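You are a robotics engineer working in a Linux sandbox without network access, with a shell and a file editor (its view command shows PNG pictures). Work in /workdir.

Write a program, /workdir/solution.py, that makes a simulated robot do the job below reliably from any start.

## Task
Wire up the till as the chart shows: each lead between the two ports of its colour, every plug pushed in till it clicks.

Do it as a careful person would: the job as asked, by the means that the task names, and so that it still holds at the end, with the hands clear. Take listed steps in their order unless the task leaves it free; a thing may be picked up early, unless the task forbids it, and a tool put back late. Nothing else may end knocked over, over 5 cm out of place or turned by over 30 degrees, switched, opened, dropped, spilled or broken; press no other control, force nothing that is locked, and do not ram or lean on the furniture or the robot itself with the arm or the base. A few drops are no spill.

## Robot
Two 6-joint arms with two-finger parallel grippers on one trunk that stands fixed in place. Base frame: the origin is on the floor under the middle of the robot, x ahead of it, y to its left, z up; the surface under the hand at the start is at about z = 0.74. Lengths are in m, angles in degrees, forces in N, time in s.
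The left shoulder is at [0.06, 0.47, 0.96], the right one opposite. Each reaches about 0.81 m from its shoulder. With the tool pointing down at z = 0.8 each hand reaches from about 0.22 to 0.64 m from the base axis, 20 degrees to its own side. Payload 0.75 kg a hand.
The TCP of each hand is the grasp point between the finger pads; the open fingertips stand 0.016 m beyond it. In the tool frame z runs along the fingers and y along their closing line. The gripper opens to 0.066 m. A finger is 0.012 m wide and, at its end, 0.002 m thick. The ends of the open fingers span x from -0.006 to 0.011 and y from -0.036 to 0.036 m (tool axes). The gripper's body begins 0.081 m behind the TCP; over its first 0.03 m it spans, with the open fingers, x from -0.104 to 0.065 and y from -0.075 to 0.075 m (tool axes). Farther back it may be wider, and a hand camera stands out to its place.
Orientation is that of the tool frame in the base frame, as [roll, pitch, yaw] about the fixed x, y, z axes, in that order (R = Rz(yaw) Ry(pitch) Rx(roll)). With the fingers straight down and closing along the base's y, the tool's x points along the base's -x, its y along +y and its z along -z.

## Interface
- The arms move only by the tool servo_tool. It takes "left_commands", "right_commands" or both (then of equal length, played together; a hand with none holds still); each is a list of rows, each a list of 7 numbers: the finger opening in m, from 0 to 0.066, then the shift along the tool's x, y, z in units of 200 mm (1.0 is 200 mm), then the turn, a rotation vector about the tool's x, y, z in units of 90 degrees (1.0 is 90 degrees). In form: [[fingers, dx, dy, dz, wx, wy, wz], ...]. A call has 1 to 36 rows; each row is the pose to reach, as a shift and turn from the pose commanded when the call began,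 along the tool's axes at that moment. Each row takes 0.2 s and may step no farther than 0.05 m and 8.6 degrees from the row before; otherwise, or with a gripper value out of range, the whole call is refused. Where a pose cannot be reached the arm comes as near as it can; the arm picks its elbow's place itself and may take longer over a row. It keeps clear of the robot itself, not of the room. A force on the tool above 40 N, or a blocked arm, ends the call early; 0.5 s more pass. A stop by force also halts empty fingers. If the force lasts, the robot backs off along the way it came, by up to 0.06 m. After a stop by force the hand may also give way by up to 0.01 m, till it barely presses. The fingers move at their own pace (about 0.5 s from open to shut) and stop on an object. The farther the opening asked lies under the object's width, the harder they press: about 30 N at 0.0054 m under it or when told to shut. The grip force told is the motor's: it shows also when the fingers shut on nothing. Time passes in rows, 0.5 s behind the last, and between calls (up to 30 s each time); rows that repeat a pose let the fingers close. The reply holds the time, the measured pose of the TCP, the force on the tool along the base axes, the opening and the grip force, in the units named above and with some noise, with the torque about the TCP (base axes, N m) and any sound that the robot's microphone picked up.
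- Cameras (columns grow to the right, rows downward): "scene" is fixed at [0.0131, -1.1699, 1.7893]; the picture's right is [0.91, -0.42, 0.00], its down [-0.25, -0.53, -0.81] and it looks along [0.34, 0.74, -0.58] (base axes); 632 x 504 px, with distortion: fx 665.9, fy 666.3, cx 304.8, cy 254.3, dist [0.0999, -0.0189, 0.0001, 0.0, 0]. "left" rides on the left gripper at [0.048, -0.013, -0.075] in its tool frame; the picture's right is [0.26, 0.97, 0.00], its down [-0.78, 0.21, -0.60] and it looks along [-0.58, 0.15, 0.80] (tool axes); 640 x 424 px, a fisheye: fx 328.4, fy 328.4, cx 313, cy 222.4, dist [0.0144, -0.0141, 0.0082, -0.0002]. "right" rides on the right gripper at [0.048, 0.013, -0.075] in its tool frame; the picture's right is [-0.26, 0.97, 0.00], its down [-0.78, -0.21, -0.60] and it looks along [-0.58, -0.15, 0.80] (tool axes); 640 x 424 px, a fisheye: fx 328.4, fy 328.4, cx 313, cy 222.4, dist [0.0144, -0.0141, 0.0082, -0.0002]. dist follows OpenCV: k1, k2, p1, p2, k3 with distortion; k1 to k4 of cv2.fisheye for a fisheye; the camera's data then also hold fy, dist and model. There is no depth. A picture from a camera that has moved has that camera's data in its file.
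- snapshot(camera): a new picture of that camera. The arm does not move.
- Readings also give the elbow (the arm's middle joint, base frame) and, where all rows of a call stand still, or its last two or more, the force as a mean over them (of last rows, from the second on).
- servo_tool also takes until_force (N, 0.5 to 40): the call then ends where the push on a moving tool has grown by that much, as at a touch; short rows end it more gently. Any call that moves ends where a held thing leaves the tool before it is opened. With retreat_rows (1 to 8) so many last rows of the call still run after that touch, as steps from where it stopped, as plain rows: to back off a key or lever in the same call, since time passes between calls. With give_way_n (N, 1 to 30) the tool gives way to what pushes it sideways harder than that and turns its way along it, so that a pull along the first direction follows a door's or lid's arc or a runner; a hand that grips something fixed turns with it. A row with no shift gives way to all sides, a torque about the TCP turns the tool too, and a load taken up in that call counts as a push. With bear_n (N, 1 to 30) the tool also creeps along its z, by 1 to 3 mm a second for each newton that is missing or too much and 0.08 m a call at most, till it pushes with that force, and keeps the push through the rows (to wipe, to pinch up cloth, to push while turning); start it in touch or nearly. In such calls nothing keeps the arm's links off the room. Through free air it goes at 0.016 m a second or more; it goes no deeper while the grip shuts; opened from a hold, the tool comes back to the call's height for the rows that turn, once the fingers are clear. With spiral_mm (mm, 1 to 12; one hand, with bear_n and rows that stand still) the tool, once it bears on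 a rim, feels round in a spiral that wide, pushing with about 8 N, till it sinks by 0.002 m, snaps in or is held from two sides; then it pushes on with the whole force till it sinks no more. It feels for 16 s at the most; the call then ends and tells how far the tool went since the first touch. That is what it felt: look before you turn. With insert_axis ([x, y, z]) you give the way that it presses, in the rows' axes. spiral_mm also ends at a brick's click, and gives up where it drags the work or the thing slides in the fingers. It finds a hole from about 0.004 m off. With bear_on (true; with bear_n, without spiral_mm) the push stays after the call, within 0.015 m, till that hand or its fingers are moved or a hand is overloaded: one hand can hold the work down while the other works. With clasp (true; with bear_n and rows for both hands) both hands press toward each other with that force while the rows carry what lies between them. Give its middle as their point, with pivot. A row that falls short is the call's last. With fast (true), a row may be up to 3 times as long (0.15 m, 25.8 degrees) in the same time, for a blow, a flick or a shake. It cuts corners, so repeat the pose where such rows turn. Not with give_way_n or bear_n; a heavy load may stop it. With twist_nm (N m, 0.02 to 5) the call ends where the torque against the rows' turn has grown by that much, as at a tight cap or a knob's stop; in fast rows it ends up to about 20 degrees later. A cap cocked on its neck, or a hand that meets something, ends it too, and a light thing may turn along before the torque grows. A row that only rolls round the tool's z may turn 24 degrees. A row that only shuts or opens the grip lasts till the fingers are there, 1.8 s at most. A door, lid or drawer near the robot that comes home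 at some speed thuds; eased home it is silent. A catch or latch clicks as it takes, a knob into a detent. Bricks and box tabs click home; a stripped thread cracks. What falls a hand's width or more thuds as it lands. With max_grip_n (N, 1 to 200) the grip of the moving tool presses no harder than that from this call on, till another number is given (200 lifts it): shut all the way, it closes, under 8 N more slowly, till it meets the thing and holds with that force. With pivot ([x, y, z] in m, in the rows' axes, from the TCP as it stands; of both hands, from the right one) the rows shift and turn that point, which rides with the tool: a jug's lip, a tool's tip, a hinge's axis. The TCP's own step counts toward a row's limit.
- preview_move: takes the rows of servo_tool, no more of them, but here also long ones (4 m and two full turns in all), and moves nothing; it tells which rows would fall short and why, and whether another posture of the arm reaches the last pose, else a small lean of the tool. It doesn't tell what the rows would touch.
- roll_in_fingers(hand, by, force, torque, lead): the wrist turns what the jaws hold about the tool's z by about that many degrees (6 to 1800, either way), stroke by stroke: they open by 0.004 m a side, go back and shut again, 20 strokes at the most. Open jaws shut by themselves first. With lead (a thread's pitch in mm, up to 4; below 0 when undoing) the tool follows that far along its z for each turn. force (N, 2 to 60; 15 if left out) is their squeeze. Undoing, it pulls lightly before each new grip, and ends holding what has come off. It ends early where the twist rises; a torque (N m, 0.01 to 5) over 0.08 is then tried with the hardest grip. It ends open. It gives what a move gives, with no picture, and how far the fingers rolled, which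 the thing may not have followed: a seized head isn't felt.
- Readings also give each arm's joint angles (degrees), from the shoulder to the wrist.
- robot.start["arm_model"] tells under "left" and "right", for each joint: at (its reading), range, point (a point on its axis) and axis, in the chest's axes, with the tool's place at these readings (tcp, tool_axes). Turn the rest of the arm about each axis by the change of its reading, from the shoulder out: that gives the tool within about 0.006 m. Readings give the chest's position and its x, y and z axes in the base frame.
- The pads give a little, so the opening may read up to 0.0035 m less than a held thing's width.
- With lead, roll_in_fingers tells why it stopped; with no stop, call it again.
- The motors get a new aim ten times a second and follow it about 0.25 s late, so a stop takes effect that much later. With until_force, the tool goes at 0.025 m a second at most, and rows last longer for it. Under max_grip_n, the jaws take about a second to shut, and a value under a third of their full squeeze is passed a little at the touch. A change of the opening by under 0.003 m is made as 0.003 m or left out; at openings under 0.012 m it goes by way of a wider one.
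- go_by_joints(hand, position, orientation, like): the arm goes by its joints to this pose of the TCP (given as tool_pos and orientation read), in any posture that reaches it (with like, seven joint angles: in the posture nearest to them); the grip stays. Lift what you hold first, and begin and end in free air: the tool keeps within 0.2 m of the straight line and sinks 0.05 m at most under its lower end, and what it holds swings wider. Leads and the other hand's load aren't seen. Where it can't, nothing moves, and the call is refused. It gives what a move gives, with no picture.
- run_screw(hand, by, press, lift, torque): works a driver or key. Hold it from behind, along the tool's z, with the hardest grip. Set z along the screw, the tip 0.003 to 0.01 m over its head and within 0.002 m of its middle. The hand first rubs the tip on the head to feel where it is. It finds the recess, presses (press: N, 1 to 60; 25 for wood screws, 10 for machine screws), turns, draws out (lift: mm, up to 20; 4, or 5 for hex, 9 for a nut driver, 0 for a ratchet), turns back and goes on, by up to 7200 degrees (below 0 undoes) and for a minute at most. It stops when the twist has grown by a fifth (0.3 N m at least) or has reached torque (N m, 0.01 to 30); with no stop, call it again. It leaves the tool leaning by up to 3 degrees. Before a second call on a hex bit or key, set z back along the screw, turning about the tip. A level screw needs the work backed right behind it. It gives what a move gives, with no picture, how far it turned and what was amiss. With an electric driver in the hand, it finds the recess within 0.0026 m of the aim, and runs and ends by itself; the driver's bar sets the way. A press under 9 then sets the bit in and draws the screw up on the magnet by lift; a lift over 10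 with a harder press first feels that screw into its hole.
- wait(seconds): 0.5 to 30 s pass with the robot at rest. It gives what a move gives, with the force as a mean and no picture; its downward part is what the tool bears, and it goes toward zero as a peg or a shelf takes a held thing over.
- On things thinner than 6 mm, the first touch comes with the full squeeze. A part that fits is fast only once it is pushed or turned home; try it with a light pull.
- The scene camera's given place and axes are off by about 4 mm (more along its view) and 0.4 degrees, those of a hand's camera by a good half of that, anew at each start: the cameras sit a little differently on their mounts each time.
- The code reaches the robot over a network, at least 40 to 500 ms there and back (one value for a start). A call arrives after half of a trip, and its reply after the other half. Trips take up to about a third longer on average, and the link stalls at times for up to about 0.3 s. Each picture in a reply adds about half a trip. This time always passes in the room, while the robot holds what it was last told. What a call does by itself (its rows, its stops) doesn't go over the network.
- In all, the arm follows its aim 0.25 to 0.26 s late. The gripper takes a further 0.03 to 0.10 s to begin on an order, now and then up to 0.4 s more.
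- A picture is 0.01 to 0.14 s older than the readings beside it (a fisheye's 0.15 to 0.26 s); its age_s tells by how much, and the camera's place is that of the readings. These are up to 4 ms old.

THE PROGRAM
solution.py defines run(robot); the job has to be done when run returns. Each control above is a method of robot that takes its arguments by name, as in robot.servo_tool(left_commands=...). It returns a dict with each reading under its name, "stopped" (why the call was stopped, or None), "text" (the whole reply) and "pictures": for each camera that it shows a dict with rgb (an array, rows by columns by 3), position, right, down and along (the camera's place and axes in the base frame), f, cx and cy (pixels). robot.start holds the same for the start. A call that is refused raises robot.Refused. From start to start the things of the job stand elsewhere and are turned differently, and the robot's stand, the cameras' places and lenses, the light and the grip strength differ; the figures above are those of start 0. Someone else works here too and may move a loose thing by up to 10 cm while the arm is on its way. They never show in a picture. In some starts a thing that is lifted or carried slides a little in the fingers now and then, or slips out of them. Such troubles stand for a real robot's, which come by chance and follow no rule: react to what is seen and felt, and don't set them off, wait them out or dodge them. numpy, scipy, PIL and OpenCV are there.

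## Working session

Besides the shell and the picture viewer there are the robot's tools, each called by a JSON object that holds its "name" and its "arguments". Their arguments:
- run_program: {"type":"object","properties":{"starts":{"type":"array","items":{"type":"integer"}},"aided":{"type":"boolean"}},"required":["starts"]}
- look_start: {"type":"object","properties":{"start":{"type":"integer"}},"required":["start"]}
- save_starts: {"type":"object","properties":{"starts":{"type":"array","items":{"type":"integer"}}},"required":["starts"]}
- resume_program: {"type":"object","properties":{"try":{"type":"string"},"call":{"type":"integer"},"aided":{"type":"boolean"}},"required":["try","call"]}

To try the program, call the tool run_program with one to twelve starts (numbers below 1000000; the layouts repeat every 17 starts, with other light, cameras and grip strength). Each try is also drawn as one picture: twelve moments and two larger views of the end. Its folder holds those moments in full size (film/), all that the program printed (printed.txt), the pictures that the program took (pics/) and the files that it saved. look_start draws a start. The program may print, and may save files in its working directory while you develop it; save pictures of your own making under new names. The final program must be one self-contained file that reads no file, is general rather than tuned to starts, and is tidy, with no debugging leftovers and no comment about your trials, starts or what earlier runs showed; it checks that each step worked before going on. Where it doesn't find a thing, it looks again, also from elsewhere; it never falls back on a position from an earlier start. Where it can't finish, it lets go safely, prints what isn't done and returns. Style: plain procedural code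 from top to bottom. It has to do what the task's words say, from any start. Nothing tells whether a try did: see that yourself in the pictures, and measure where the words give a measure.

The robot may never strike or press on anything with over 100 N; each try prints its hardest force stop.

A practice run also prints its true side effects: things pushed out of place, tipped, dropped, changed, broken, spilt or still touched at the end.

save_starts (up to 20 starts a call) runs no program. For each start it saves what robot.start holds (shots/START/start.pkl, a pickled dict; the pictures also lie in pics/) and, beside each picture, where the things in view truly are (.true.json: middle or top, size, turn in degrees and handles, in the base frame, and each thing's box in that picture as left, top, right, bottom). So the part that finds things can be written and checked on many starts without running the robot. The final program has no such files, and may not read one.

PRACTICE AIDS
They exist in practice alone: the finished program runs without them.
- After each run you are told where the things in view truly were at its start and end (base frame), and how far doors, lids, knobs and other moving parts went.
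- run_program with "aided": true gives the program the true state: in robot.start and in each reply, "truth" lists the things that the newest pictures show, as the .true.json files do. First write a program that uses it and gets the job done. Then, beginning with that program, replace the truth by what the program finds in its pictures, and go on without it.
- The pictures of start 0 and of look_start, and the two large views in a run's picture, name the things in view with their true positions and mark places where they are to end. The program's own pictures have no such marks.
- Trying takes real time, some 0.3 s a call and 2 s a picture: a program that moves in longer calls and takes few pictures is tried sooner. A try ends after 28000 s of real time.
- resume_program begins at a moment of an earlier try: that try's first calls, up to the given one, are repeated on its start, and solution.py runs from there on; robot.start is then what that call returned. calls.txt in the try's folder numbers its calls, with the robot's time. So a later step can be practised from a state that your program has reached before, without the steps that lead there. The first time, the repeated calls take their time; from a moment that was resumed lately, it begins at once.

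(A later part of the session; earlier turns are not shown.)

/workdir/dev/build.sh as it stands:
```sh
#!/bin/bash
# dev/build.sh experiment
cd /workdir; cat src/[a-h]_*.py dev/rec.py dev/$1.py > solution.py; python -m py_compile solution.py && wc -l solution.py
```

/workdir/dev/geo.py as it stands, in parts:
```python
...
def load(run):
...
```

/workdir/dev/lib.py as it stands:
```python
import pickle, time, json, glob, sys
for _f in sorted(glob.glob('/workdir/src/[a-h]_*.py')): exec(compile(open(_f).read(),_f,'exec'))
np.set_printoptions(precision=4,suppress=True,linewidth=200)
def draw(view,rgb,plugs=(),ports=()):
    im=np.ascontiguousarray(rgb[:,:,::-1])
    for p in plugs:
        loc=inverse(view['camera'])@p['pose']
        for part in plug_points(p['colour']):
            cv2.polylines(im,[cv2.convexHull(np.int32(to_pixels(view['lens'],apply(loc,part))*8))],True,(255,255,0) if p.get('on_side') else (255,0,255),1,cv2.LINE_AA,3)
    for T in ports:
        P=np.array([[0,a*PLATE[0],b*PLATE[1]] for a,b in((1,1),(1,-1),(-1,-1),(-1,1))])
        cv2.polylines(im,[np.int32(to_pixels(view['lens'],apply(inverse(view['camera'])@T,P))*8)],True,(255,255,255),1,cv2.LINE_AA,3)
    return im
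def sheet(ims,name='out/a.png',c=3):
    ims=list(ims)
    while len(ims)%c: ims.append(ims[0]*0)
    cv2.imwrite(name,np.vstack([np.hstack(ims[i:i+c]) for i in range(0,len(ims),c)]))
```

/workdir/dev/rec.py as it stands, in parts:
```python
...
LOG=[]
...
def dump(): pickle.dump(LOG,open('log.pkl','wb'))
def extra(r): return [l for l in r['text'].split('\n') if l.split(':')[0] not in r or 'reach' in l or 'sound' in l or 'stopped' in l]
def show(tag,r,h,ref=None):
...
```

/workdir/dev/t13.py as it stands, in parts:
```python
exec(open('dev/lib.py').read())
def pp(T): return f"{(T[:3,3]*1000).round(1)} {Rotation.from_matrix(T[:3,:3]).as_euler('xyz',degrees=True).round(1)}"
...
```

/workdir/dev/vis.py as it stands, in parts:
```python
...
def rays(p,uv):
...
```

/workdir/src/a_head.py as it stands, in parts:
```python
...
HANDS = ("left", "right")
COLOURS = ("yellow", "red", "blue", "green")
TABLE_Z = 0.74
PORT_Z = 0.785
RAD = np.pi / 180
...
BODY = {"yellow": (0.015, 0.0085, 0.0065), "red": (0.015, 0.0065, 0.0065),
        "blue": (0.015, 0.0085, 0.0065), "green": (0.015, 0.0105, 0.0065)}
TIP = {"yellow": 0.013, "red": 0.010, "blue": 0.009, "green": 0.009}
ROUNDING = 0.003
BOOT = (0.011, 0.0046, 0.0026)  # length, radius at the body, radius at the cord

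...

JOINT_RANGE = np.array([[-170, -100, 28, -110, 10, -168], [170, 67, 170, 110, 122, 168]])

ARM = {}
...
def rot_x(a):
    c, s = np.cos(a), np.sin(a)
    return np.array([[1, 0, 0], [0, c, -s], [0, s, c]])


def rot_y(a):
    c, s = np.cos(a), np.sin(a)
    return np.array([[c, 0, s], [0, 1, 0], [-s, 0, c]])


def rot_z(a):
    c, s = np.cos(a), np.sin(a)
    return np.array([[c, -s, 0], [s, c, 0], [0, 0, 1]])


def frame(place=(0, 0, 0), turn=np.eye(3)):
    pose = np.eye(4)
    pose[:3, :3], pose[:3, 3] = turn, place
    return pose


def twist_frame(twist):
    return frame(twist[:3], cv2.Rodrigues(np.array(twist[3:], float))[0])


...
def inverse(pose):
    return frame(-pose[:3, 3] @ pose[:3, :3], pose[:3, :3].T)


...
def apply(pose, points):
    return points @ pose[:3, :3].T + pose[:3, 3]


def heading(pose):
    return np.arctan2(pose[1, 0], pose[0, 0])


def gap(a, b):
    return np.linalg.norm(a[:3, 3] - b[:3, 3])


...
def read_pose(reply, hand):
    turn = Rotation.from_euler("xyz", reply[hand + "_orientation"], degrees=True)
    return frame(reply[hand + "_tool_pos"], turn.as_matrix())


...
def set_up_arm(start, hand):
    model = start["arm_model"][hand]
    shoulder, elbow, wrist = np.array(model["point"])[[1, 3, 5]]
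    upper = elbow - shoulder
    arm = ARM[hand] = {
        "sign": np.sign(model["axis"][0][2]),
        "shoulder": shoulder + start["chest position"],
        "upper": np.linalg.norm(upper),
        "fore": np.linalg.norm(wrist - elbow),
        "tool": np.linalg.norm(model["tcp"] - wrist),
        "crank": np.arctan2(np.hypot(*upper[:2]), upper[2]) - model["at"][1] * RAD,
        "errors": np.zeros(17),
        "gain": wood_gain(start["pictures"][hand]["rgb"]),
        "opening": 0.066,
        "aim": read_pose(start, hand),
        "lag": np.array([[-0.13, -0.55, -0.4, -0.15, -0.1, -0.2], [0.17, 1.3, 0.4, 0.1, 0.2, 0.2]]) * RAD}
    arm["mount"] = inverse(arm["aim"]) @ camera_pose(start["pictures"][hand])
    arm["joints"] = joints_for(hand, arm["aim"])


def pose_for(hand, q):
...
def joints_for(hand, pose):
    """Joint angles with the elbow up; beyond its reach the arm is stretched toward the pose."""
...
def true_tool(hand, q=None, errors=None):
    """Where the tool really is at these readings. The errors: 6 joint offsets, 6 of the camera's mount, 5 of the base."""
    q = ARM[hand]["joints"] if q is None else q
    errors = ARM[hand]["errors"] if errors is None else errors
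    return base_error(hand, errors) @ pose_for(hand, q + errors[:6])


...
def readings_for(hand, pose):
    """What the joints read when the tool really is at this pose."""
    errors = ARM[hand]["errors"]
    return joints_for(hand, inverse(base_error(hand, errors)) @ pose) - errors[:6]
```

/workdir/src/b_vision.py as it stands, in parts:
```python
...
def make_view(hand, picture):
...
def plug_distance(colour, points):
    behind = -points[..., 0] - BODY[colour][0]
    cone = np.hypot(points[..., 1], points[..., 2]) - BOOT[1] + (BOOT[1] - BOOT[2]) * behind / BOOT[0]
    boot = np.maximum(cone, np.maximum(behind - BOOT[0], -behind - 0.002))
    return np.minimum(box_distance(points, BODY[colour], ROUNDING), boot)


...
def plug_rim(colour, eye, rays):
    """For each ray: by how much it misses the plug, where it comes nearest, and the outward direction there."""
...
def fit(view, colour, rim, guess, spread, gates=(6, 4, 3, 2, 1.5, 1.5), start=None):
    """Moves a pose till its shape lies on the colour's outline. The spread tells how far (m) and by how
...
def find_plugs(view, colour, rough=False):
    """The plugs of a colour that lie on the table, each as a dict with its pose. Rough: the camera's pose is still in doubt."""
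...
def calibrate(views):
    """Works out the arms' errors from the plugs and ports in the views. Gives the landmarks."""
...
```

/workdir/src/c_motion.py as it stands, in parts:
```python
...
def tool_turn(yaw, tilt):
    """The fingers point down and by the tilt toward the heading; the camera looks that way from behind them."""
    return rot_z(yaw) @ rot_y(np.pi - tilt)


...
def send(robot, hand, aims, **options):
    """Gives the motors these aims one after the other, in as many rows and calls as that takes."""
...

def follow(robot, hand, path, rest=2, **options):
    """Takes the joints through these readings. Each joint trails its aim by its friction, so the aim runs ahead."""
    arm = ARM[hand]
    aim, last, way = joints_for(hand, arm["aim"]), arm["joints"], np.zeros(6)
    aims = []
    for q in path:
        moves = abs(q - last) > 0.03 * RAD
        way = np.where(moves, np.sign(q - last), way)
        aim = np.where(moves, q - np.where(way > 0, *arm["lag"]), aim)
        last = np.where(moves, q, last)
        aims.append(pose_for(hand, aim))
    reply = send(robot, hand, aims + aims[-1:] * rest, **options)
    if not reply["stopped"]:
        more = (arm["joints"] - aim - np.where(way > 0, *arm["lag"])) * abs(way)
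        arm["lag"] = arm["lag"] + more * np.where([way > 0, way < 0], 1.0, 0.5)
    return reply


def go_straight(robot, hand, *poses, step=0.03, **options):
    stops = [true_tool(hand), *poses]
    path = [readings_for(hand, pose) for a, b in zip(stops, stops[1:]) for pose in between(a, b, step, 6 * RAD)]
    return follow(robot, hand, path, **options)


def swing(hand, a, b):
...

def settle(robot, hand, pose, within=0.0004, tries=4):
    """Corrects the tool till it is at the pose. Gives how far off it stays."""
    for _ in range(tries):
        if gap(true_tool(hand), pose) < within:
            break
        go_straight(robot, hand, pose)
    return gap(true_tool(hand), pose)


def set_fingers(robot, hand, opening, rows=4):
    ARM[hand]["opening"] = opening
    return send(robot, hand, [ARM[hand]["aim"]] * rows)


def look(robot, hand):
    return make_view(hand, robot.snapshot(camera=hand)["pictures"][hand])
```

{"name": "resume_program", "arguments": {"try": "007_start0", "call": 73, "aided": true}}

```text
start 0: the program ran to its end; ended at 189 s after 7 calls; force stops 0; side effects: none; picture: runs/009_start0/film.png
truly, at the start (base frame, m): yellow lead middle [0.45, 0.235, 0.743]; yellow plug middle [0.405, 0.101, 0.746], turned 164.0 degrees; yellow plug middle [0.451, 0.087, 0.746], turned 164.0 degrees; red lead middle [0.376, 0.342, 0.743]; red plug middle [0.338, 0.202, 0.746], turned 174.0 degrees; red plug middle [0.386, 0.197, 0.746], turned 175.0 degrees; blue lead middle [0.28, -0.233, 0.743]; blue plug middle [0.259, -0.089, 0.746], turned -1.0 degrees; blue plug middle [0.307, -0.09, 0.746], turned -1.0 degrees; green lead middle [0.364, -0.125, 0.743]; green plug middle [0.276, -0.01, 0.746], turned 26.0 degrees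; green plug middle [0.319, 0.011, 0.746], turned 26.0 degrees; receipt printer middle [0.582, 0.152, 0.807], turned -90.0 degrees; till computer middle [0.619, -0.083, 0.868], turned -90.0 degrees
truly, at the end (base frame, m): yellow lead middle [0.426, 0.239, 0.751]; yellow plug middle [0.533, 0.196, 0.785], turned -94.0 degrees; yellow plug middle [0.451, 0.087, 0.746], turned 179.0 degrees; red lead middle [0.376, 0.342, 0.743]; blue lead middle [0.28, -0.233, 0.743]; blue plug middle [0.259, -0.089, 0.746], turned -1.0 degrees; blue plug middle [0.307, -0.09, 0.746], turned -1.0 degrees; green lead middle [0.364, -0.125, 0.743]; green plug middle [0.276, -0.01, 0.746], turned 26.0 degrees; green plug middle [0.319, 0.011, 0.746], turned 26.0 degrees; receipt printer middle [0.632, 0.137, 0.807], turned -95.0 degrees; cash drawer middle [0.638, 0.382, 0.785], turned -91.0 degrees; till computer middle [0.619, -0.083, 0.868], turned -90.0 degrees; counter scale middle [0.572, -0.367, 0.788], turned -115.0 degrees
[1] in -5 left t 172.3 [456.  199.4 799.4] [-0.6 -0.6 -1.1 -0.1 -0.2  0.2] dq [ 0.28 -0.54  0.27  0.27  0.2  -0.09] F [-9.86, 7.54, 2.08] w 0.016 30.0 None []
[2] in -3 left t 173.9 [458.2 199.8 797.4] [-0.2 -0.1  0.9  0.   0.2 -0.1] dq [ 0.19 -0.33  0.03  0.59  0.33 -0.35] F [-8.77, 6.41, 2.09] w 0.016 30.5 None []
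[3] spiral left t 184.0 [530.2 194.2 796.1]  dq [ -4.87   9.37 -18.51   6.3    8.09 -13.21] F [-18.33, 9.35, 4.25] w 0.016 29.6 None []
time_s: 184.0
left_tool_pos: [0.5274, 0.1907, 0.7954]
left_orientation: [177.1, 17.2, 173.0]
left_ft_force: [-14.7, 5.1, 5.6]
left_mean force: [-18.33, 9.35, 4.25]
left_ft_torque: [0.14, 0.23, 0.0]
left_gripper_width: 0.016
left_gripper_force: 29.6
left_joint angles: [34.7, 41.2, 0.0, 81.2, -15.0, 44.6, 37.6]
left_elbow: [0.2591, 0.3322, 1.147]
right_tool_pos: [0.2774, -0.4236, 1.0006]
right_orientation: [179.9, 0.4, -180.0]
right_ft_force: [0.3, 0.3, -0.1]
right_mean force: [0.16, -0.08, -0.08]
right_ft_torque: [0.0, 0.0, -0.02]
right_gripper_width: 0.0661
right_gripper_force: 0.0
right_joint angles: [12.0, -25.2, 0.0, 126.0, 0.1, 78.8, 11.9]
right_elbow: [-0.0118, -0.4851, 1.2571]
left joints allow a turn about the tool's z of: [210.0, -130.0]
the left tool went since the first touch: [0.0623, -0.0053, -0.0015]
chest position: [-0.0003, 0.0002, 0.96]
chest axes: [[1.0, 0.0, 0.0004], [0.0, 1.0, -0.0001], [-0.0004, 0.0001, 1.0]]
heard: snap
   tip [69.4 -5.7 -2. ] [-0.1  0.9 -2.4]
[('yellow p', [0.533, 0.196, 0.785], -94.0, 91), ('receipt ', [0.631, 0.137, 0.807], -95.0, 0)]
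[5] open left t 186.7 [537.5 196.6 799.5]  dq [ -5.41   9.41 -19.11   5.85   7.69 -13.06] F [-8.08, 4.7, 1.72] w 0.0357 0.0 None []
[('yellow p', [0.533, 0.196, 0.785], -94.0, 91), ('receipt ', [0.632, 0.137, 0.807], -95.0, 0)]
```

```bash
cd /workdir && python - <<'EOF'
import pickle
for r in ('007','008','009'):
    L=pickle.load(open(f'/workdir/runs/{r}_start0/log.pkl','rb'))
    for i,d in enumerate(L):
        if 'heard' in d: print(r,i,d['call'],repr(d['heard']))
EOF
sed -i "s/ or 'sound' in l / or 'heard' in l or 'went' in l /" dev/rec.py
python - <<'EOF'
import json,glob
import numpy as np
for s in range(17):
    T={}
    for f in glob.glob(f'/workdir/shots/{s}/pics/*.true.json'):
        for t in json.load(open(f))['things']:
            if 'lead' not in t['name']: T.setdefault(t['name'],{})[tuple(t['centre'])]=t
    print(s,' | '.join(f"{n.split()[-1]} "+' '.join(f"({t['centre'][0]:.3f},{t['centre'][1]:.3f},{(t['yaw']+270)%360-180:.0f})" for t in T[n].values()) for n in ('cash drawer','receipt printer','till computer','counter scale') if n in T))
    print('     ',' | '.join(f"{n.split()[0]} "+' '.join(f"({t['centre'][0]:.3f},{t['centre'][1]:.3f},{(t['yaw']+270)%360-180:.0f}{'' if t['tilt']==90 and t['centre'][2]<0.7475 else ',t%d z%.3f'%(t['tilt'],t['centre'][2])})" for t in T[n].values()) for n in ('yellow plug','red plug','blue plug','green plug') if n in T))
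EOF
```

```text
008 24 servo_tool 'snap'
009 3 servo_tool 'snap'
0 printer (0.582,0.152,0) | computer (0.619,-0.083,0)
      yellow (0.405,0.101,-106) (0.451,0.087,-106) | red (0.338,0.202,-96) (0.386,0.197,-95) | blue (0.259,-0.089,89) (0.307,-0.090,89) | green (0.276,-0.010,116) (0.319,0.011,116)
1 drawer (0.594,0.224,5) | printer (0.580,-0.010,0) | computer (0.602,-0.231,2) | scale (0.590,-0.486,-1)
      yellow (0.350,-0.076,-70) (0.394,-0.057,-81) | red (0.271,0.036,-102) (0.322,0.048,-99) | blue (0.233,-0.124,85) (0.281,-0.128,85) | green (0.412,-0.204,78) (0.459,-0.214,78)
2 drawer (0.544,0.341,11) | printer (0.512,0.083,-5) | computer (0.540,-0.140,0) | scale (0.503,-0.384,-2)
      yellow (0.338,-0.047,-67) (0.382,-0.028,-67) | red (0.223,0.107,-125,t89 z0.747) (0.263,0.079,-128,t88 z0.748) | blue (0.211,-0.171,132,t89 z0.747) (0.248,-0.160,-114,t90 z0.749) | green (0.346,-0.127,53) (0.393,-0.163,51)
3 drawer (0.600,0.324,2) | printer (0.562,0.084,0) | computer (0.599,-0.146,2)
      yellow (0.371,0.068,-112) (0.416,0.050,-112) | red (0.280,-0.024,-88) (0.328,-0.022,-88) | blue (0.281,-0.194,74) (0.327,-0.207,74) | green (0.304,-0.111,108) (0.350,-0.096,108)
4 drawer (0.638,0.286,8) | printer (0.626,0.045,-1) | computer (0.608,-0.189,1)
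      yellow (0.402,-0.003,-119) (0.444,-0.026,-119) | red (0.236,0.022,-111) (0.280,0.004,-111) | blue (0.304,-0.099,105) (0.348,-0.079,115) | green (0.409,-0.210,89,t86 z0.749) (0.431,-0.204,93)
5 printer (0.630,0.040,0) | computer (0.618,-0.191,-4)
      yellow (0.457,0.013,-113) (0.501,-0.006,-113) | red (0.307,0.126,-116) (0.350,0.105,-116) | blue (0.271,-0.048,91) (0.319,-0.047,91) | green (0.403,-0.169,102) (0.450,-0.159,102)
6 drawer (0.690,0.348,10) | printer (0.619,0.083,-3) | computer (0.645,-0.144,-1)
      yellow (0.433,0.132,-97) (0.480,0.126,-97) | red (0.303,0.097,-69) (0.348,0.114,-69) | blue (0.449,-0.019,55) (0.489,-0.047,55) | green (0.330,-0.055,124,t88 z0.747) (0.366,-0.030,123,t89 z0.747)
7 drawer (0.631,0.317,2) | printer (0.555,0.078,0) | computer (0.592,-0.145,3) | scale (0.584,-0.413,-3)
      yellow (0.341,0.002,-83) (0.389,0.007,-83) | red (0.235,0.052,-82) (0.283,0.059,-82) | blue (0.239,-0.054,86) (0.287,-0.057,86) | green (0.341,-0.067,90) (0.389,-0.067,90)
8 printer (0.616,0.090,3) | computer (0.579,-0.139,-3) | scale (0.595,-0.409,-9)
      yellow (0.372,-0.003,-113) (0.416,-0.022,-113) | red (0.275,0.044,-110) (0.320,0.027,-110) | blue (0.262,-0.125,105) (0.309,-0.112,105) | green (0.387,-0.139,105) (0.433,-0.126,105)
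9 printer (0.580,0.090,0) | computer (0.596,-0.135,3)
      yellow (0.352,0.024,-122) (0.393,-0.002,-122) | red (0.275,0.147,-113) (0.320,0.129,-113) | blue (0.231,-0.063,84) (0.279,-0.068,84) | green (0.386,-0.168,75) (0.432,-0.181,75)
10 drawer (0.620,0.208,13) | printer (0.606,-0.070,-3) | computer (0.590,-0.290,0)
      yellow (0.399,-0.093,-119) (0.441,-0.116,-119) | red (0.287,-0.019,-122) (0.327,-0.044,-122) | blue (0.275,-0.283,62) (0.320,-0.305,67) | green (0.276,-0.189,59,t90 z0.750) (0.340,-0.230,50,t90 z0.750)
11 drawer (0.655,0.403,15) | printer (0.630,0.140,0) | computer (0.602,-0.087,0) | scale (0.621,-0.340,6)
      yellow (0.429,0.107,-115) (0.472,0.087,-115) | red (0.284,0.193,-113) (0.328,0.174,-113) | blue (0.296,-0.099,92) (0.331,-0.121,97) | green (0.398,-0.113,68) (0.436,-0.145,74)
12 drawer (0.695,0.271,0) | printer (0.615,0.041,-3)
      yellow (0.400,0.021,-65) (0.443,0.042,-65) | red (0.332,-0.092,-77) (0.378,-0.081,-77) | blue (0.328,-0.223,84) (0.376,-0.228,84) | green (0.440,-0.070,58) (0.481,-0.095,58)
13 printer (0.635,0.039,1) | computer (0.631,-0.183,1)
      yellow (0.427,0.032,-60) (0.478,0.049,-57) | red (0.328,-0.080,-107) (0.384,-0.076,-103) | blue (0.312,-0.200,110) (0.356,-0.177,116) | green (0.428,-0.220,63,t89 z0.747) (0.456,-0.253,49)
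14 drawer (0.622,0.329,7) | printer (0.525,0.084,0) | computer (0.547,-0.145,-1) | scale (0.519,-0.426,-11)
      yellow (0.339,0.093,-84) (0.386,0.098,-84) | red (0.188,0.086,-94) (0.236,0.083,-94) | blue (0.227,-0.061,106) (0.273,-0.047,106) | green (0.324,-0.043,95) (0.371,-0.039,95)
15 printer (0.630,0.040,0) | computer (0.683,-0.187,3)
      yellow (0.455,0.065,-78) (0.502,0.074,-78) | red (0.269,0.021,-83) (0.317,0.026,-83) | blue (0.270,-0.151,81) (0.317,-0.158,81) | green (0.448,-0.093,60) (0.490,-0.117,60)
16 drawer (0.653,0.378,4) | printer (0.632,0.141,3) | computer (0.610,-0.089,-2) | scale (0.618,-0.345,-1)
      yellow (0.452,0.193,-99) (0.499,0.185,-99) | red (0.309,0.068,-107) (0.355,0.054,-107) | blue (0.320,-0.027,67) (0.364,-0.046,67) | green (0.425,-0.066,93) (0.473,-0.063,93)
```

```bash
cd /workdir && cat > dev/t14.py <<'EOF'
exec(open('dev/lib.py').read())
def jac(h,q):
    T=pose_for(h,q); J=[]
    for i in range(6):
        d=np.zeros(6); d[i]=1e-5; U=pose_for(h,q+d); J.append(np.r_[(U[:3,3]-T[:3,3]),Rotation.from_matrix(U[:3,:3]@T[:3,:3].T).as_rotvec()]/1e-5)
    return np.array(J).T
import matplotlib; matplotlib.use('Agg'); import matplotlib.pyplot as plt
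fig,ax=plt.subplots(2,3,figsize=(16,9)); h='left'
for run,first,col in (('007',50,'b'),('008',1,'r')):
    L=pickle.load(open(f'runs/{run}_start0/log.pkl','rb')); ARM.update(L[-1]['arm']); X=[];Y=[]
    for i in range(first,len(L)-1):
        d=L[i]
        if d['call']!='servo_tool' or 'left_mean force' not in d: continue
        aim=joints_for(h,L[i+1]['arm'][h]['aim']); q=joints_for(h,read_pose(d,h))
        X.append(q-aim); Y.append(jac(h,q).T@np.r_[d['left_mean force'],d['left_ft_torque']])
    X=np.array(X);Y=np.array(Y)
    for j in range(6):
        ax.flat[j].plot(X[:,j]/RAD,Y[:,j],col+'.-',lw=0.3); print(run,j,np.polyfit(X[:,j],Y[:,j],1))
plt.savefig('out/a.png',dpi=90)
EOF
python dev/t14.py
```

```text
Traceback (most recent call last):
  File "/workdir/dev/t14.py", line 7, in <module>
    import matplotlib; matplotlib.use('Agg'); import matplotlib.pyplot as plt
    ^^^^^^^^^^^^^^^^^
ModuleNotFoundError: No module named 'matplotlib'
```

View /workdir/out/a.png

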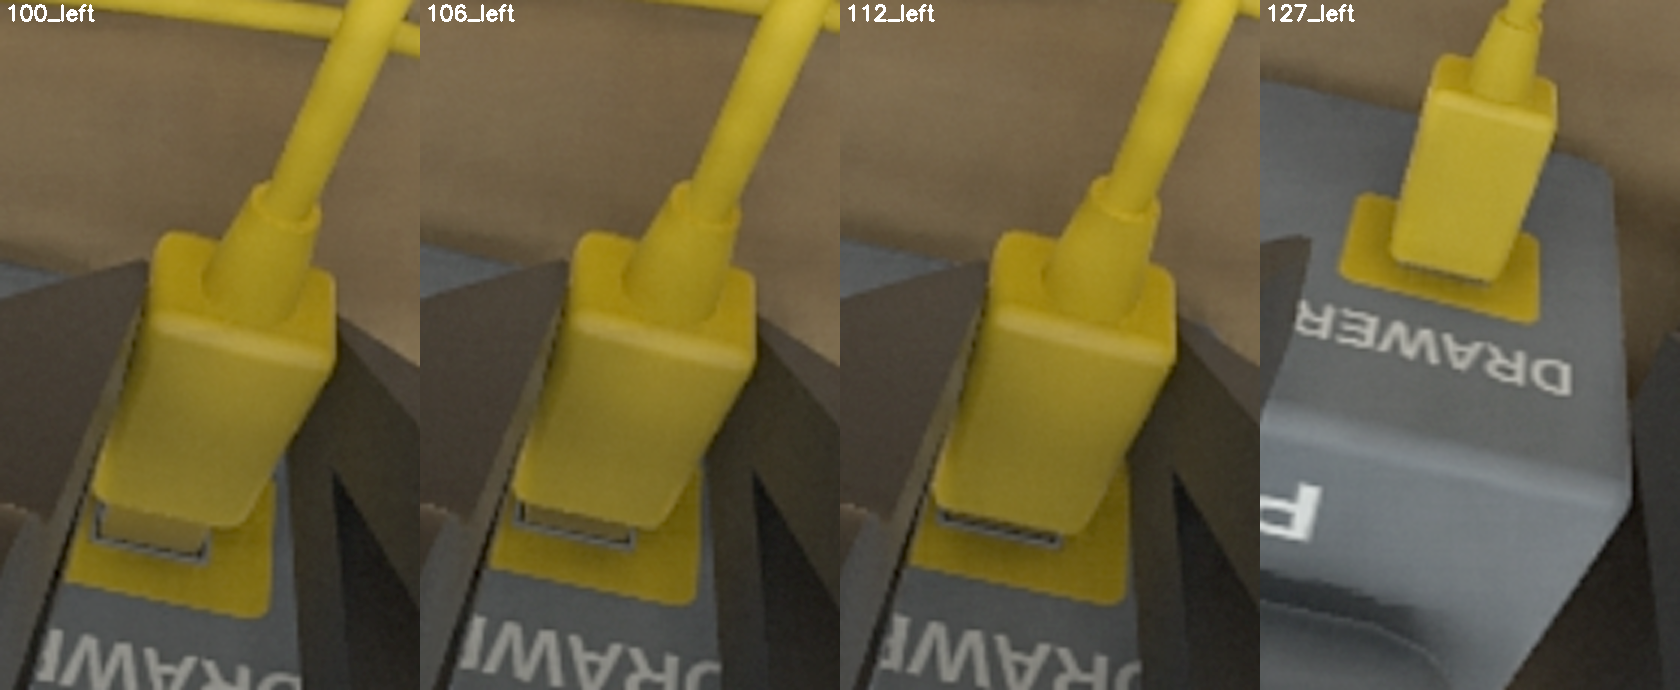

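```bash
cd /workdir && python - <<'EOF'
s=open('dev/t14.py').read()
s=s.replace("import matplotlib; matplotlib.use('Agg'); import matplotlib.pyplot as plt\nfig,ax=plt.subplots(2,3,figsize=(16,9)); h='left'","h='left'")
s=s.replace("ax.flat[j].plot(X[:,j]/RAD,Y[:,j],col+'.-',lw=0.3); print(run,j,np.polyfit(X[:,j],Y[:,j],1))","print(run,j,np.polyfit(X[:,j],Y[:,j],1),np.corrcoef(X[:,j],Y[:,j])[0,1])")
s=s.replace("plt.savefig('out/a.png',dpi=90)","    for x,y in zip(X,Y): print((x/RAD).round(2),y.round(2))")
open('dev/t14.py','w').write(s)
EOF
python dev/t14.py
```

```text
007 0 [87.7094 -0.1336] 0.688270761096379
007 1 [18.7045  0.7392] 0.35628152332206664
007 2 [436.86     1.4682] 0.9657011992747065
007 3 [43.0381 -0.1298] 0.5901900192030787
007 4 [180.3809   0.6012] 0.5372980320082499
007 5 [2.2178 0.0019] 0.35091942315088154
[ 0.19 -0.59 -0.31  0.32  0.23 -0.4 ] [-0.12 -1.45 -0.69 -0.03  0.22  0.07]
[ 0.19 -0.66 -0.23  0.33  0.22 -0.23] [ 0.32 -1.15 -0.2  -0.04  0.26 -0.04]
[ 0.14 -0.52  0.15  0.68  0.3  -0.65] [-0.57  0.6   3.64  0.2   2.   -0.07]
[-0.03  1.21 -0.5   0.05  0.18  0.15] [ 0.23  0.27 -2.76 -0.2  -1.45  0.05]
[ 0.19  1.3  -0.44  0.66  0.02 -0.45] [ 0.78  1.07 -2.42 -0.13 -1.77 -0.02]
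[ 0.16 -0.77  0.62  0.65 -0.22 -0.56] [-0.43  0.67  3.77  0.28  1.78 -0.02]
[ 0.07 -0.51  0.12  0.47  0.2  -0.13] [-0.76  0.43  3.46  0.27  1.78  0.03]
[ 0.16  1.48 -0.52  0.58  0.25 -0.62] [ 0.85  0.6  -2.92 -0.17 -1.7  -0.02]
[-0.04  1.51 -0.55  0.68  0.16 -0.34] [ 0.67  0.93 -2.9  -0.22 -1.94 -0.05]
[-0.08  1.33 -0.45  0.41  0.08 -0.47] [ 0.12  0.79 -3.19 -0.3  -2.02 -0.  ]
[ 0.11 -0.59  0.37  0.94 -0.   -0.88] [-0.31  0.69  3.73  0.27  1.77 -0.02]
[ 0.11 -0.67  0.45  0.73 -0.11 -0.53] [-0.27  0.74  3.95  0.32  1.87 -0.01]
[ 0.07 -0.58  0.44  0.62 -0.25 -0.47] [-0.36  0.58  3.63  0.32  1.92  0.02]
[-0.09  1.54 -0.04  0.94  0.34 -0.88] [-0.29  2.94  2.75  0.28  0.67  0.02]
[-0.07  1.62 -0.8   0.59  0.75 -0.62] [ 0.17  0.62 -3.2  -0.22 -1.79  0.04]
[ 0.21 -0.52  0.34  0.09  0.06  0.12] [-0.43  0.68  3.76  0.23  1.86 -0.04]
[ 0.16 -0.46  0.24  0.39 -0.02 -0.02] [-0.38  0.91  4.13  0.25  2.04 -0.03]
[-0.08  1.69 -0.57  0.67  0.08 -0.58] [ 0.68  0.74 -2.95 -0.08 -1.86  0.  ]
[-0.08  1.62  0.37  0.76  0.11 -0.79] [-0.08  3.21  2.05  0.26  0.46  0.03]
[-0.08 -0.45  0.2   0.72  0.02 -0.54] [-0.51  0.75  3.6   0.22  1.77 -0.03]
[ 0.2  -0.49  0.45  0.16 -0.04 -0.02] [-0.35  0.9   4.12  0.28  2.03 -0.02]
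[ 0.33 -0.43  0.34  0.17  0.03  0.07] [-0.4   0.93  4.11  0.27  2.03 -0.02]
[ 0.29 -0.41  0.29  0.21  0.03 -0.  ] [-0.17  0.95  4.2   0.32  2.1  -0.03]
[ 0.31 -0.51  0.46  0.31  0.02 -0.06] [-0.03  0.64  4.33  0.34  2.24 -0.02]
[ 0.43 -0.65  0.64  0.46  0.18  0.11] [0.45 0.13 5.18 0.56 2.82 0.03]
[ 0.58 -0.74  0.75  0.51  0.61  0.39] [ 0.58 -0.07  6.57  0.74  3.73  0.06]
[ 0.72 -0.69  0.78  0.67  0.88  0.58] [ 1.1  -0.07  7.46  0.92  4.22  0.07]
[ 0.87 -0.46  0.65  0.88  1.22  0.55] [1.35 0.23 8.21 1.05 4.66 0.08]
[ 0.7  -0.4   0.74  0.83  0.82  0.28] [1.08 1.04 7.46 0.9  4.03 0.02]
[ 0.69 -0.29  0.66  1.07  0.84  0.17] [ 1.09  1.34  7.38  0.88  3.95 -0.01]
[ 0.71 -0.4   0.81  1.08  0.96 -0.03] [ 1.27  1.21  8.25  1.02  4.43 -0.01]
[ 0.74 -0.39  0.89  0.95  0.77  0.02] [ 1.2   1.17  8.09  0.95  4.4  -0.03]
[ 0.62 -0.25  0.71  1.42  0.78 -0.5 ] [ 1.14  1.82  8.02  0.93  4.24 -0.05]
[ 0.68 -0.25  0.73  1.09  0.79 -0.48] [ 1.38  1.58  7.97  0.91  4.29 -0.11]
[ 0.2  -0.18  0.15  0.33  0.3  -0.21] [-0.12  0.64  3.98  0.27  2.38 -0.05]
[-0.04  1.74 -0.58  0.16 -0.05  0.03] [ 0.46  0.25 -3.75 -0.3  -2.65 -0.04]
008 0 [127.1616  -0.3981] 0.851311877210086
008 1 [56.1193  1.3618] 0.40526846784710496
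008 2 [396.6616   1.2909] 0.9553762885511506
008 3 [63.5563 -0.2083] 0.8110571866651383
008 4 [173.6825   2.1813] 0.6280867485113972
008 5 [ 3.657  -0.0245] 0.35633274331105613
[ 0.27 -0.67  0.63  0.18 -0.34  0.13] [-0.31  0.88  4.09  0.37  2.03  0.05]
[ 0.19 -0.5   0.38  0.49 -0.14 -0.04] [-0.36  0.85  4.04  0.21  2.03 -0.05]
[ 0.24 -0.45  0.36  0.47 -0.14  0.04] [-0.18  0.72  3.99  0.34  2.01  0.01]
[ 0.19 -0.36  0.35  0.49 -0.12 -0.11] [-0.24  1.02  4.11  0.26  2.01 -0.05]
[ 0.25 -0.49  0.49  0.42 -0.23  0.11] [-0.16  0.75  3.91  0.26  1.96 -0.04]
[ 0.28 -0.57  0.45  0.59 -0.04 -0.03] [ 0.14  0.72  4.49  0.4   2.31 -0.03]
[ 0.34 -0.67  0.56  0.57 -0.03  0.04] [0.26 0.35 4.58 0.44 2.5  0.01]
[ 0.37 -0.73  0.56  0.69  0.12  0.06] [ 0.5  -0.17  4.74  0.49  2.66  0.02]
[ 0.38 -0.68  0.4   0.62  0.32  0.1 ] [ 0.45 -0.2   4.95  0.43  2.83 -0.04]
[ 0.5  -0.88  0.68  0.55  0.26  0.29] [ 0.66 -0.91  4.78  0.51  2.91  0.02]
[ 0.52 -0.83  0.72  0.63  0.26  0.26] [ 0.57 -0.49  5.57  0.55  3.24  0.01]
[ 0.55 -0.76  0.78  0.68  0.21  0.27] [ 0.97 -0.4   5.89  0.63  3.38 -0.  ]
[ 0.65 -0.68  0.72  0.79  0.56  0.27] [1.   0.02 6.94 0.77 3.95 0.01]
[ 0.68 -0.65  0.85  0.83  0.49  0.3 ] [1.32 0.04 7.06 0.88 3.98 0.02]
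[ 0.74 -0.58  0.87  1.01  0.7   0.23] [1.33 0.75 8.05 0.99 4.42 0.03]
[ 0.78 -0.45  0.81  1.11  0.83  0.1 ] [ 1.52  0.93  7.83  0.93  4.37 -0.05]
[ 0.81 -0.43  1.03  1.02  0.58  0.16] [1.76 1.75 8.21 1.14 4.4  0.  ]
[ 0.72 -0.25  0.97  1.13  0.5  -0.09] [ 1.43  2.24  7.91  0.94  4.02 -0.05]
[ 0.74 -0.16  1.04  0.94  0.43  0.1 ] [ 1.21  2.69  8.21  0.98  4.11 -0.04]
[ 0.58  0.04  0.9   0.95  0.47 -0.04] [ 1.15  3.51  8.29  0.91  3.99 -0.08]
[0.57 0.09 1.04 0.86 0.46 0.15] [ 0.71  3.74  8.69  0.86  4.2  -0.09]
[0.44 0.21 1.   0.85 0.5  0.04] [ 0.33  3.91  8.68  0.77  4.24 -0.1 ]
[ 0.13  0.3   0.09  0.89  0.4  -0.79] [-0.12  1.64  3.95  0.25  2.14 -0.04]
[-0.16  1.77 -0.64  0.41  0.1  -0.19] [ 0.43  0.13 -3.88 -0.28 -2.73 -0.01]
```

```bash
cd /workdir && cat > dev/t15.py <<'EOF'
exec(open('dev/lib.py').read())
def pp(T): return f"{(T[:3,3]*1000).round(1)} {Rotation.from_matrix(T[:3,:3]).as_euler('xyz',degrees=True).round(1)}"
items=[]
for run,first in (('007_start0',29),('006_start0',999),('004_start0',1),('004_start7',1)):
    L=pickle.load(open(f'runs/{run}/log.pkl','rb'))
    if 'arm' in L[0]:
        if first>100: continue
        ARM.update(L[-1]['arm'])
    else:
        for h in HANDS: set_up_arm(L[0],h)
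        V=[make_view(h,p) for d in L[1:] for h,p in d['pictures'].items()]; calibrate(V[::3])
    for i,d in enumerate(L):
        if i<first: continue
        for h,p in d['pictures'].items():
            v=make_view(h,p)
            for c in COLOURS:
                for P in find_plugs(v,c):
                    if gap(P['pose'],v['camera'])<0.2 and P['rim']>0.085 and P['filled']>0.9 and not P['on_side']:
                        cam=inverse(P['pose'])@v['camera']; rays,outs=v['edges'][c]
                        near=np.linalg.norm(np.cross(rays,apply(inverse(v['camera']),P['pose'][:3,3])),axis=1)<0.036; rays=rays[near]; outs=outs[near]
                        miss,pts,out=plug_rim(c,cam[:3,3],rays@cam[:3,:3].T); px=gap(P['pose'],v['camera'])/328
                        ok=(abs(miss)<2.5*px)&(np.sum(out*(outs@cam[:3,:3].T),1)>0.6)&(pts[:,0]>-0.0235)
                        items.append(dict(c=c,cam=v['camera'],P=P['pose'],rays=rays[ok],px=px,key=(run,h)))
pickle.dump(items,open('out/items.pkl','wb'))
import collections; print(collections.Counter((i['c'],i['key']) for i in items))
EOF
python dev/t15.py
cat > dev/t16.py <<'EOF'
exec(open('dev/lib.py').read())
items=pickle.load(open('out/items.pkl','rb'))
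def res(c,prm,it,tw):
    global ROUNDING,BOOT
    BODY[c]=tuple(prm[:3]/1000); ROUNDING=prm[3]/1000; BOOT=(0.010,prm[4]/1000,prm[5]/1000)
    cam=inverse(it['P']@twist_frame(tw))@it['cam']; eye=cam[:3,3]; rays=it['rays']@cam[:3,:3].T
    depth,span=-rays@eye,0.03
    for n in (21,7,7):
        t=depth[:,None]+np.linspace(-span,span,n); m=plug_distance(c,eye+t[...,None]*rays[:,None]); depth,span=t[np.arange(len(t)),m.argmin(1)],2*span/(n-1)
    T=it['P']@twist_frame(tw)
    return np.r_[(m.min(1)/it['px']+prm[6])/0.5,T[2,:2]/(0.4*RAD),(T[2,3]-0.7465)/0.002]
for c in COLOURS:
    its=sorted([i for i in items if i['c']==c],key=lambda i:i['px'])[:16]
    p=np.array([15,BODY[c][1]*1000,6.5,2.5,4.6,2.8,0.2]); p0=p.copy(); sp=np.array([0.5,0.02,0.2,2,2,2,1]); tw=np.zeros((len(its),6))
    for n in range(8):
        N=7+6*len(its); A=np.zeros((N,N)); b=np.zeros(N); A[:7,:7]=np.diag(1/sp**2); b[:7]=(p-p0)/sp**2; rr=[]
        for k,it in enumerate(its):
            r=res(c,p,it,tw[k]); J=[(res(c,p+e*0.02,it,tw[k])-r)/0.02 for e in np.eye(7)]+[(res(c,p,it,tw[k]+e*s)-r)/s for e,s in zip(np.eye(6),[2e-5]*3+[1e-3]*3)]
            J=np.array(J).T; w=1/(1+(r/1.5)**2); w[-3:]=1; ix=np.r_[:7,7+6*k:13+6*k]
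            A[np.ix_(ix,ix)]+=J.T*w@J; b[ix]+=J.T*w@r; rr.append(r[:-3]*0.5)
        d=-np.linalg.solve(A,b); p=p+d[:7]; tw+=d[7:].reshape(-1,6)
    print(c,len(its),p.round(2),'med px',np.median(abs(np.concatenate(rr))).round(3),'z',np.round([(it['P']@twist_frame(t))[2,3]*1000-746.5 for it,t in zip(its,tw)],1),'range',[round(i['px']*328,2) for i in its][::5])
EOF
python dev/t16.py
```

```text
Counter({('yellow', ('007_start0', 'left')): 9, ('green', ('004_start0', 'left')): 4, ('yellow', ('004_start7', 'left')): 4, ('yellow', ('004_start0', 'left')): 1, ('blue', ('004_start7', 'left')): 1})
yellow 14 [14.81  8.51  6.54  2.31  4.57  2.98  0.29] med px 0.089 z [ 1.3  1.8  1.2  1.5  1.1  1.6  1.1  1.3  1.9  1.8  1.   0.8  3.1 -2.8] range [np.float64(0.15), np.float64(0.15), np.float64(0.19)]Traceback (most recent call last):
  File "/workdir/dev/t16.py", line 22, in <module>
    print(c,len(its),p.round(2),'med px',np.median(abs(np.concatenate(rr))).round(3),'z',np.round([(it['P']@twist_frame(t))[2,3]*1000-746.5 for it,t in zip(its,tw)],1),'range',[round(i['px']*328,2) for i in its][::5])
                                                       ~~~~~~~~~~~~~~^^^^
ValueError: need at least one array to concatenate
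```

```bash
cd /workdir && sed -i 's/^ROUNDING = 0.003/ROUNDING = 0.0023/; s/^BOOT = (0.011, 0.0046, 0.0026)/BOOT = (0.010, 0.0046, 0.003)/; s/^PORT_Z = 0.785/PORT_Z = 0.7853/' src/a_head.py && python - <<'EOF'
s=open('/workdir/src/c_motion.py').read()
a=s.index('def follow('); b=s.index('def go_straight')
s=s[:a]+'''def follow(robot, hand, path, rest=2, **options):
    """Takes the joints through these readings. Each joint trails its aim by its friction, so the aim runs ahead."""
    arm = ARM[hand]
    aim, last, aims = joints_for(hand, arm["aim"]), arm["joints"], []
    for q in path:
        moves = abs(q - last) > 0.03 * RAD
        arm["way"] = np.where(moves, np.sign(q - last), arm["way"])
        aim = np.where(moves, q - np.where(arm["way"] > 0, *LAG), aim)
        last = np.where(moves, q, last)
        aims.append(pose_for(hand, aim))
    return send(robot, hand, aims + aims[-1:] * rest, **options)


def nudge(robot, hand, pose, rows=2):
    """A small step: the aim moves by what is missing, and through most of the play of a joint that has to turn back."""
    arm = ARM[hand]
    step = readings_for(hand, pose) - arm["joints"]
    back = (step * arm["way"] < 0) & (abs(step) > np.array([0.04, 0.06, 0.08, 0.4, 0.3, 0.4]) * RAD)
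    arm["way"] = np.where(back, -arm["way"], arm["way"])
    aim = joints_for(hand, arm["aim"]) + step + 0.7 * back * arm["way"] * (LAG[1] - LAG[0])
    return send(robot, hand, [pose_for(hand, aim)] * rows)


'''+s[b:]
a=s.index('def settle('); b=s.index('def set_fingers')
s=s[:a]+s[b:]
open('/workdir/src/c_motion.py','w').write(s)
s=open('/workdir/src/a_head.py').read()
s=s.replace('''        "lag": np.array([[-0.13, -0.55, -0.4, -0.15, -0.1, -0.2], [0.17, 1.3, 0.4, 0.1, 0.2, 0.2]]) * RAD}''','''        "way": np.ones(6)}''')
s=s.replace('''JOINT_RANGE =''','''# By how much each joint reads beyond its aim after turning up, and after turning down.
LAG = np.array([[-0.12, -0.55, -0.45, -0.1, -0.05, -0.15], [0.18, 1.35, 0.4, 0.15, 0.25, 0.15]]) * RAD
JOINT_RANGE =''')
open('/workdir/src/a_head.py','w').write(s)
EOF
cat > dev/e6.py <<'EOF'
def tr(r): return [(t['name'][:8],t['centre'],t['yaw'],t['tilt']) for t in r.get('truth',[]) if 'printer' in t['name'] or ('plug' in t['name'] and t['centre'][2]>0.76)]
def main(robot):
    A,S,H=pickle.load(open('/workdir/runs/007_start0/state.pkl','rb')); ARM.update(A); h='left'; c='yellow'; ARM[h]['way']=np.ones(6)
    H=frame((-0.002,0,0.0115),rot_y(-20*RAD)@rot_x(np.pi)@rot_z(0)); H[:3,:3]=tool_turn(0,20*RAD).T
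    H0=H.copy()
    tool=lambda x,y=0,z=0: S@frame((x-0.028,y,z))@inverse(H)
    tip=lambda: inverse(S)@true_tool(h)@H@frame((0.028,0,0))
    def see():
        nonlocal S,H
        v=look(robot,h); Q,rim=fit(v,c,plug_rim,true_tool(h)@H0,(0.003,0.002,0.003,0.5,5,0.5),start=true_tool(h)@H); H=inverse(true_tool(h))@Q
        S2,r2=fit(v,c,plate_rim,frame(S[:3,3],rot_z(heading(S))),(0.005,0.005,0.002,0.3,0.3,3)); print('H',pp(H),round(rim,3),'Q',pp(Q),'S',pp(S2),round(r2,3),tr(LOG[-1]))
        if r2>0.08: S=frame(S2[:3,3],rot_z(heading(S2)))
    go_straight(robot,h,tool(-0.05,0,0.003)); go_straight(robot,h,tool(-0.035,0,0.002)); see(); nudge(robot,h,tool(-0.02,0,0.001),3); see()
    for oy,oz in ((0,0),(0.8,0),(-0.8,0),(0,0.8),(0,-0.8),(1.5,0),(-1.5,0),(0,1.5),(0,-1.5),(0,0)):
        off=np.array([oy,oz])/1000; rec=[]
        for k in range(14):
            e=tip(); x=e[0,3]; step=0.005 if x<-0.011 else 0.0025 if x<-0.004 else 0.0015
            T=true_tool(h); want=tool(x+step,*(off+0.3*(e[1:3,3]-off)))
            if x>-0.004: want=frame(T[:3,3]+(want@H@frame((0.028,0,0)))[:3,3]-(S@e)[:3,3],T[:3,:3])
            r=nudge(robot,h,want,3); e=tip(); F=np.array(r[h+'_mean force'])
            if e[0,3]<-0.001: F0=F
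            rec.append(f"{(e[:3,3]*1000).round(1)}{(F-F0).round(0)}")
            if e[0,3]>0.0055 or (F-F0)[0]<-7: break
        print('OFF',oy,oz,' '.join(rec)); see_=robot.snapshot(camera=h); print('    ',tr(see_))
        go_straight(robot,h,tool(-0.004,*e[1:3,3]),tool(-0.035,0,0.002),step=0.008); go_straight(robot,h,tool(-0.02,off[0],off[1]+0.001),step=0.008); see()
EOF
dev/build.sh e6
```

```text
662 solution.py
```

{"name": "resume_program", "arguments": {"try": "007_start0", "call": 73, "aided": true}}

```text
start 0: the program ran to its end; ended at 434 s after 168 calls; force stops 0; side effects: till yellow lead a is still touched; picture: runs/010_start0/film.png
truly, at the start (base frame, m): yellow lead middle [0.45, 0.235, 0.743]; yellow plug middle [0.405, 0.101, 0.746], turned 164.0 degrees; yellow plug middle [0.451, 0.087, 0.746], turned 164.0 degrees; red lead middle [0.376, 0.342, 0.743]; red plug middle [0.338, 0.202, 0.746], turned 174.0 degrees; red plug middle [0.386, 0.197, 0.746], turned 175.0 degrees; blue lead middle [0.28, -0.233, 0.743]; blue plug middle [0.259, -0.089, 0.746], turned -1.0 degrees; blue plug middle [0.307, -0.09, 0.746], turned -1.0 degrees; green lead middle [0.364, -0.125, 0.743]; green plug middle [0.276, -0.01, 0.746], turned 26.0 degrees; green plug middle [0.319, 0.011, 0.746], turned 26.0 degrees; receipt printer middle [0.582, 0.152, 0.807], turned -90.0 degrees; till computer middle [0.619, -0.083, 0.868], turned -90.0 degrees
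truly, at the end (base frame, m): yellow lead middle [0.378, 0.241, 0.752]; yellow plug middle [0.444, 0.199, 0.787], turned -90.0 degrees; yellow plug middle [0.451, 0.088, 0.746], turned -173.0 degrees; red lead middle [0.376, 0.342, 0.743]; red plug middle [0.338, 0.202, 0.746], turned 174.0 degrees; red plug middle [0.386, 0.197, 0.746], turned 174.0 degrees; blue lead middle [0.28, -0.233, 0.743]; blue plug middle [0.259, -0.089, 0.746], turned -1.0 degrees; blue plug middle [0.307, -0.09, 0.746], turned -1.0 degrees; green lead middle [0.364, -0.125, 0.743]; green plug middle [0.276, -0.01, 0.746], turned 26.0 degrees; green plug middle [0.319, 0.011, 0.746], turned 26.0 degrees; receipt printer middle [0.582, 0.152, 0.807], turned -90.0 degrees; cash drawer middle [0.638, 0.382, 0.785], turned -91.0 degrees; till computer middle [0.619, -0.083, 0.868], turned -90.0 degrees; counter scale middle [0.572, -0.367, 0.788], turned -115.0 degrees
][-1.  1. -0.] [ 1.9 -1.9 -0.7][-3.  1.  1.] [ 2.  -2.  -0.9][-5.  2.  1.] [ 1.9 -2.3 -1.2][-6.  1.  1.] [ 2.  -2.3 -1.3][-7.  2.  1.]
     [('yellow p', [0.465, 0.199, 0.785], -91.0, 88), ('receipt ', [0.582, 0.152, 0.807], -90.0, 0)]
H [-2.1  0.5 12.7] [ 179.8  -19.8 -179.5] 0.065 Q [444.9 198.4 787.2] [-0.   0.5 -1.2] S [492.4 199.1 786.4] [-0.2  0.2 -1.1] 0.092 [('yellow p', [0.443, 0.2, 0.787], -91.0, 89), ('receipt ', [0.582, 0.152, 0.807], -90.0, 0)]
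OFF 0 1.5 [-15.7   0.5   1.3][0. 0. 0.] [-10.4  -1.3   0.8][0. 0. 0.] [-7.6  0.1  1.6][0. 0. 0.] [-4.9 -1.3  2.2][0. 0. 0.] [-2.2 -0.2  1.6][0. 0. 0.] [-1.1  1.   1.2][0. 0. 0.] [0.9 0.1 1.3][-0.  1. -0.] [ 2.6 -0.3  1.4][-1.  1. -0.] [ 3.8 -0.1  0.6][-1.  1. -0.] [4.1 0.  0.6][-2.  1. -1.] [ 4.6 -0.   0.8][-3.  2. -1.] [5.4 0.1 0.8][-3.  2. -1.] [6.8 0.3 0.5][-5.  3.  0.]
     [('yellow p', [0.469, 0.201, 0.786], -91.0, 87), ('receipt ', [0.582, 0.152, 0.807], -90.0, 0)]
H [-2.5  0.5 13.4] [ 179.9  -16.9 -179.5] 0.067 Q [445.3 198.4 788. ] [-0.4 -2.6 -1.2] S [493.8 199.1 786.1] [-0.  0.  0.] 0.084 [('yellow p', [0.443, 0.2, 0.788], -91.0, 91), ('receipt ', [0.582, 0.152, 0.807], -90.0, 0)]
OFF 0 -1.5 [-16.   -0.2  -0.5][0. 0. 0.] [-11.8   0.4  -0.7][0. 0. 0.] [-6.   0.2 -1.6][0. 0. 0.] [-4.4 -0.3 -1.5][0. 0. 0.] [-1.1 -0.1 -1.7][0. 0. 0.] [ 0.4 -0.4 -1.4][ 0.  0. -0.] [ 2.4  0.5 -1.4][-0.  0.  0.] [ 3.6  0.1 -1.4][-0.  0.  1.] [ 3.9  0.2 -1.4][-2.  1.  2.] [ 4.6  0.  -1.5][-4.  2.  2.] [ 6.3  0.2 -1.4][-4.  1.  3.]
     [('yellow p', [0.47, 0.201, 0.784], -89.0, 91), ('receipt ', [0.582, 0.152, 0.807], -90.0, 0)]
H [-2.4  0.5 13.5] [-179.7  -14.2 -179.6] 0.071 Q [445.5 197.9 784.6] [ 0.2 -2.5  0.3] S [493.6 199.2 785.9] [-0. -0. -0.] 0.107 [('yellow p', [0.444, 0.2, 0.784], -90.0, 91), ('receipt ', [0.582, 0.152, 0.807], -90.0, 0)]
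OFF 0 0 [-14.6   0.1   0.6][0. 0. 0.] [-10.   -0.7  -0.1][0. 0. 0.] [-8.4 -0.1 -0.1][0. 0. 0.] [-5.2  0.4  0. ][0. 0. 0.] [-3.1  0.2  0.3][0. 0. 0.] [-1.3  0.1  0.3][0. 0. 0.] [ 0.  -0.2 -0.5][-0. -0. -0.] [ 2.  -0.5 -0. ][ 0. -0. -0.] [ 3.2 -0.2 -0.1][-1. -0.  0.] [ 3.5 -0.1 -0.1][-2.  1.  1.] [ 4.5  0.  -0.1][-3.  1.  2.] [ 5.8 -0.1 -0.2][-5.  2.  3.]
     [('yellow p', [0.47, 0.201, 0.786], -90.0, 88), ('receipt ', [0.582, 0.152, 0.807], -90.0, 0)]
H [-2.4  0.6 13.3] [-179.8  -14.3 -179.6] 0.07 Q [446.  197.7 786.7] [-0.2  0.4 -0. ] S [493.4 199.2 786.2] [-0.  -0.  -0.1] 0.106 [('yellow p', [0.444, 0.199, 0.786], -90.0, 88), ('receipt ', [0.582, 0.152, 0.807], -90.0, 0)]
```

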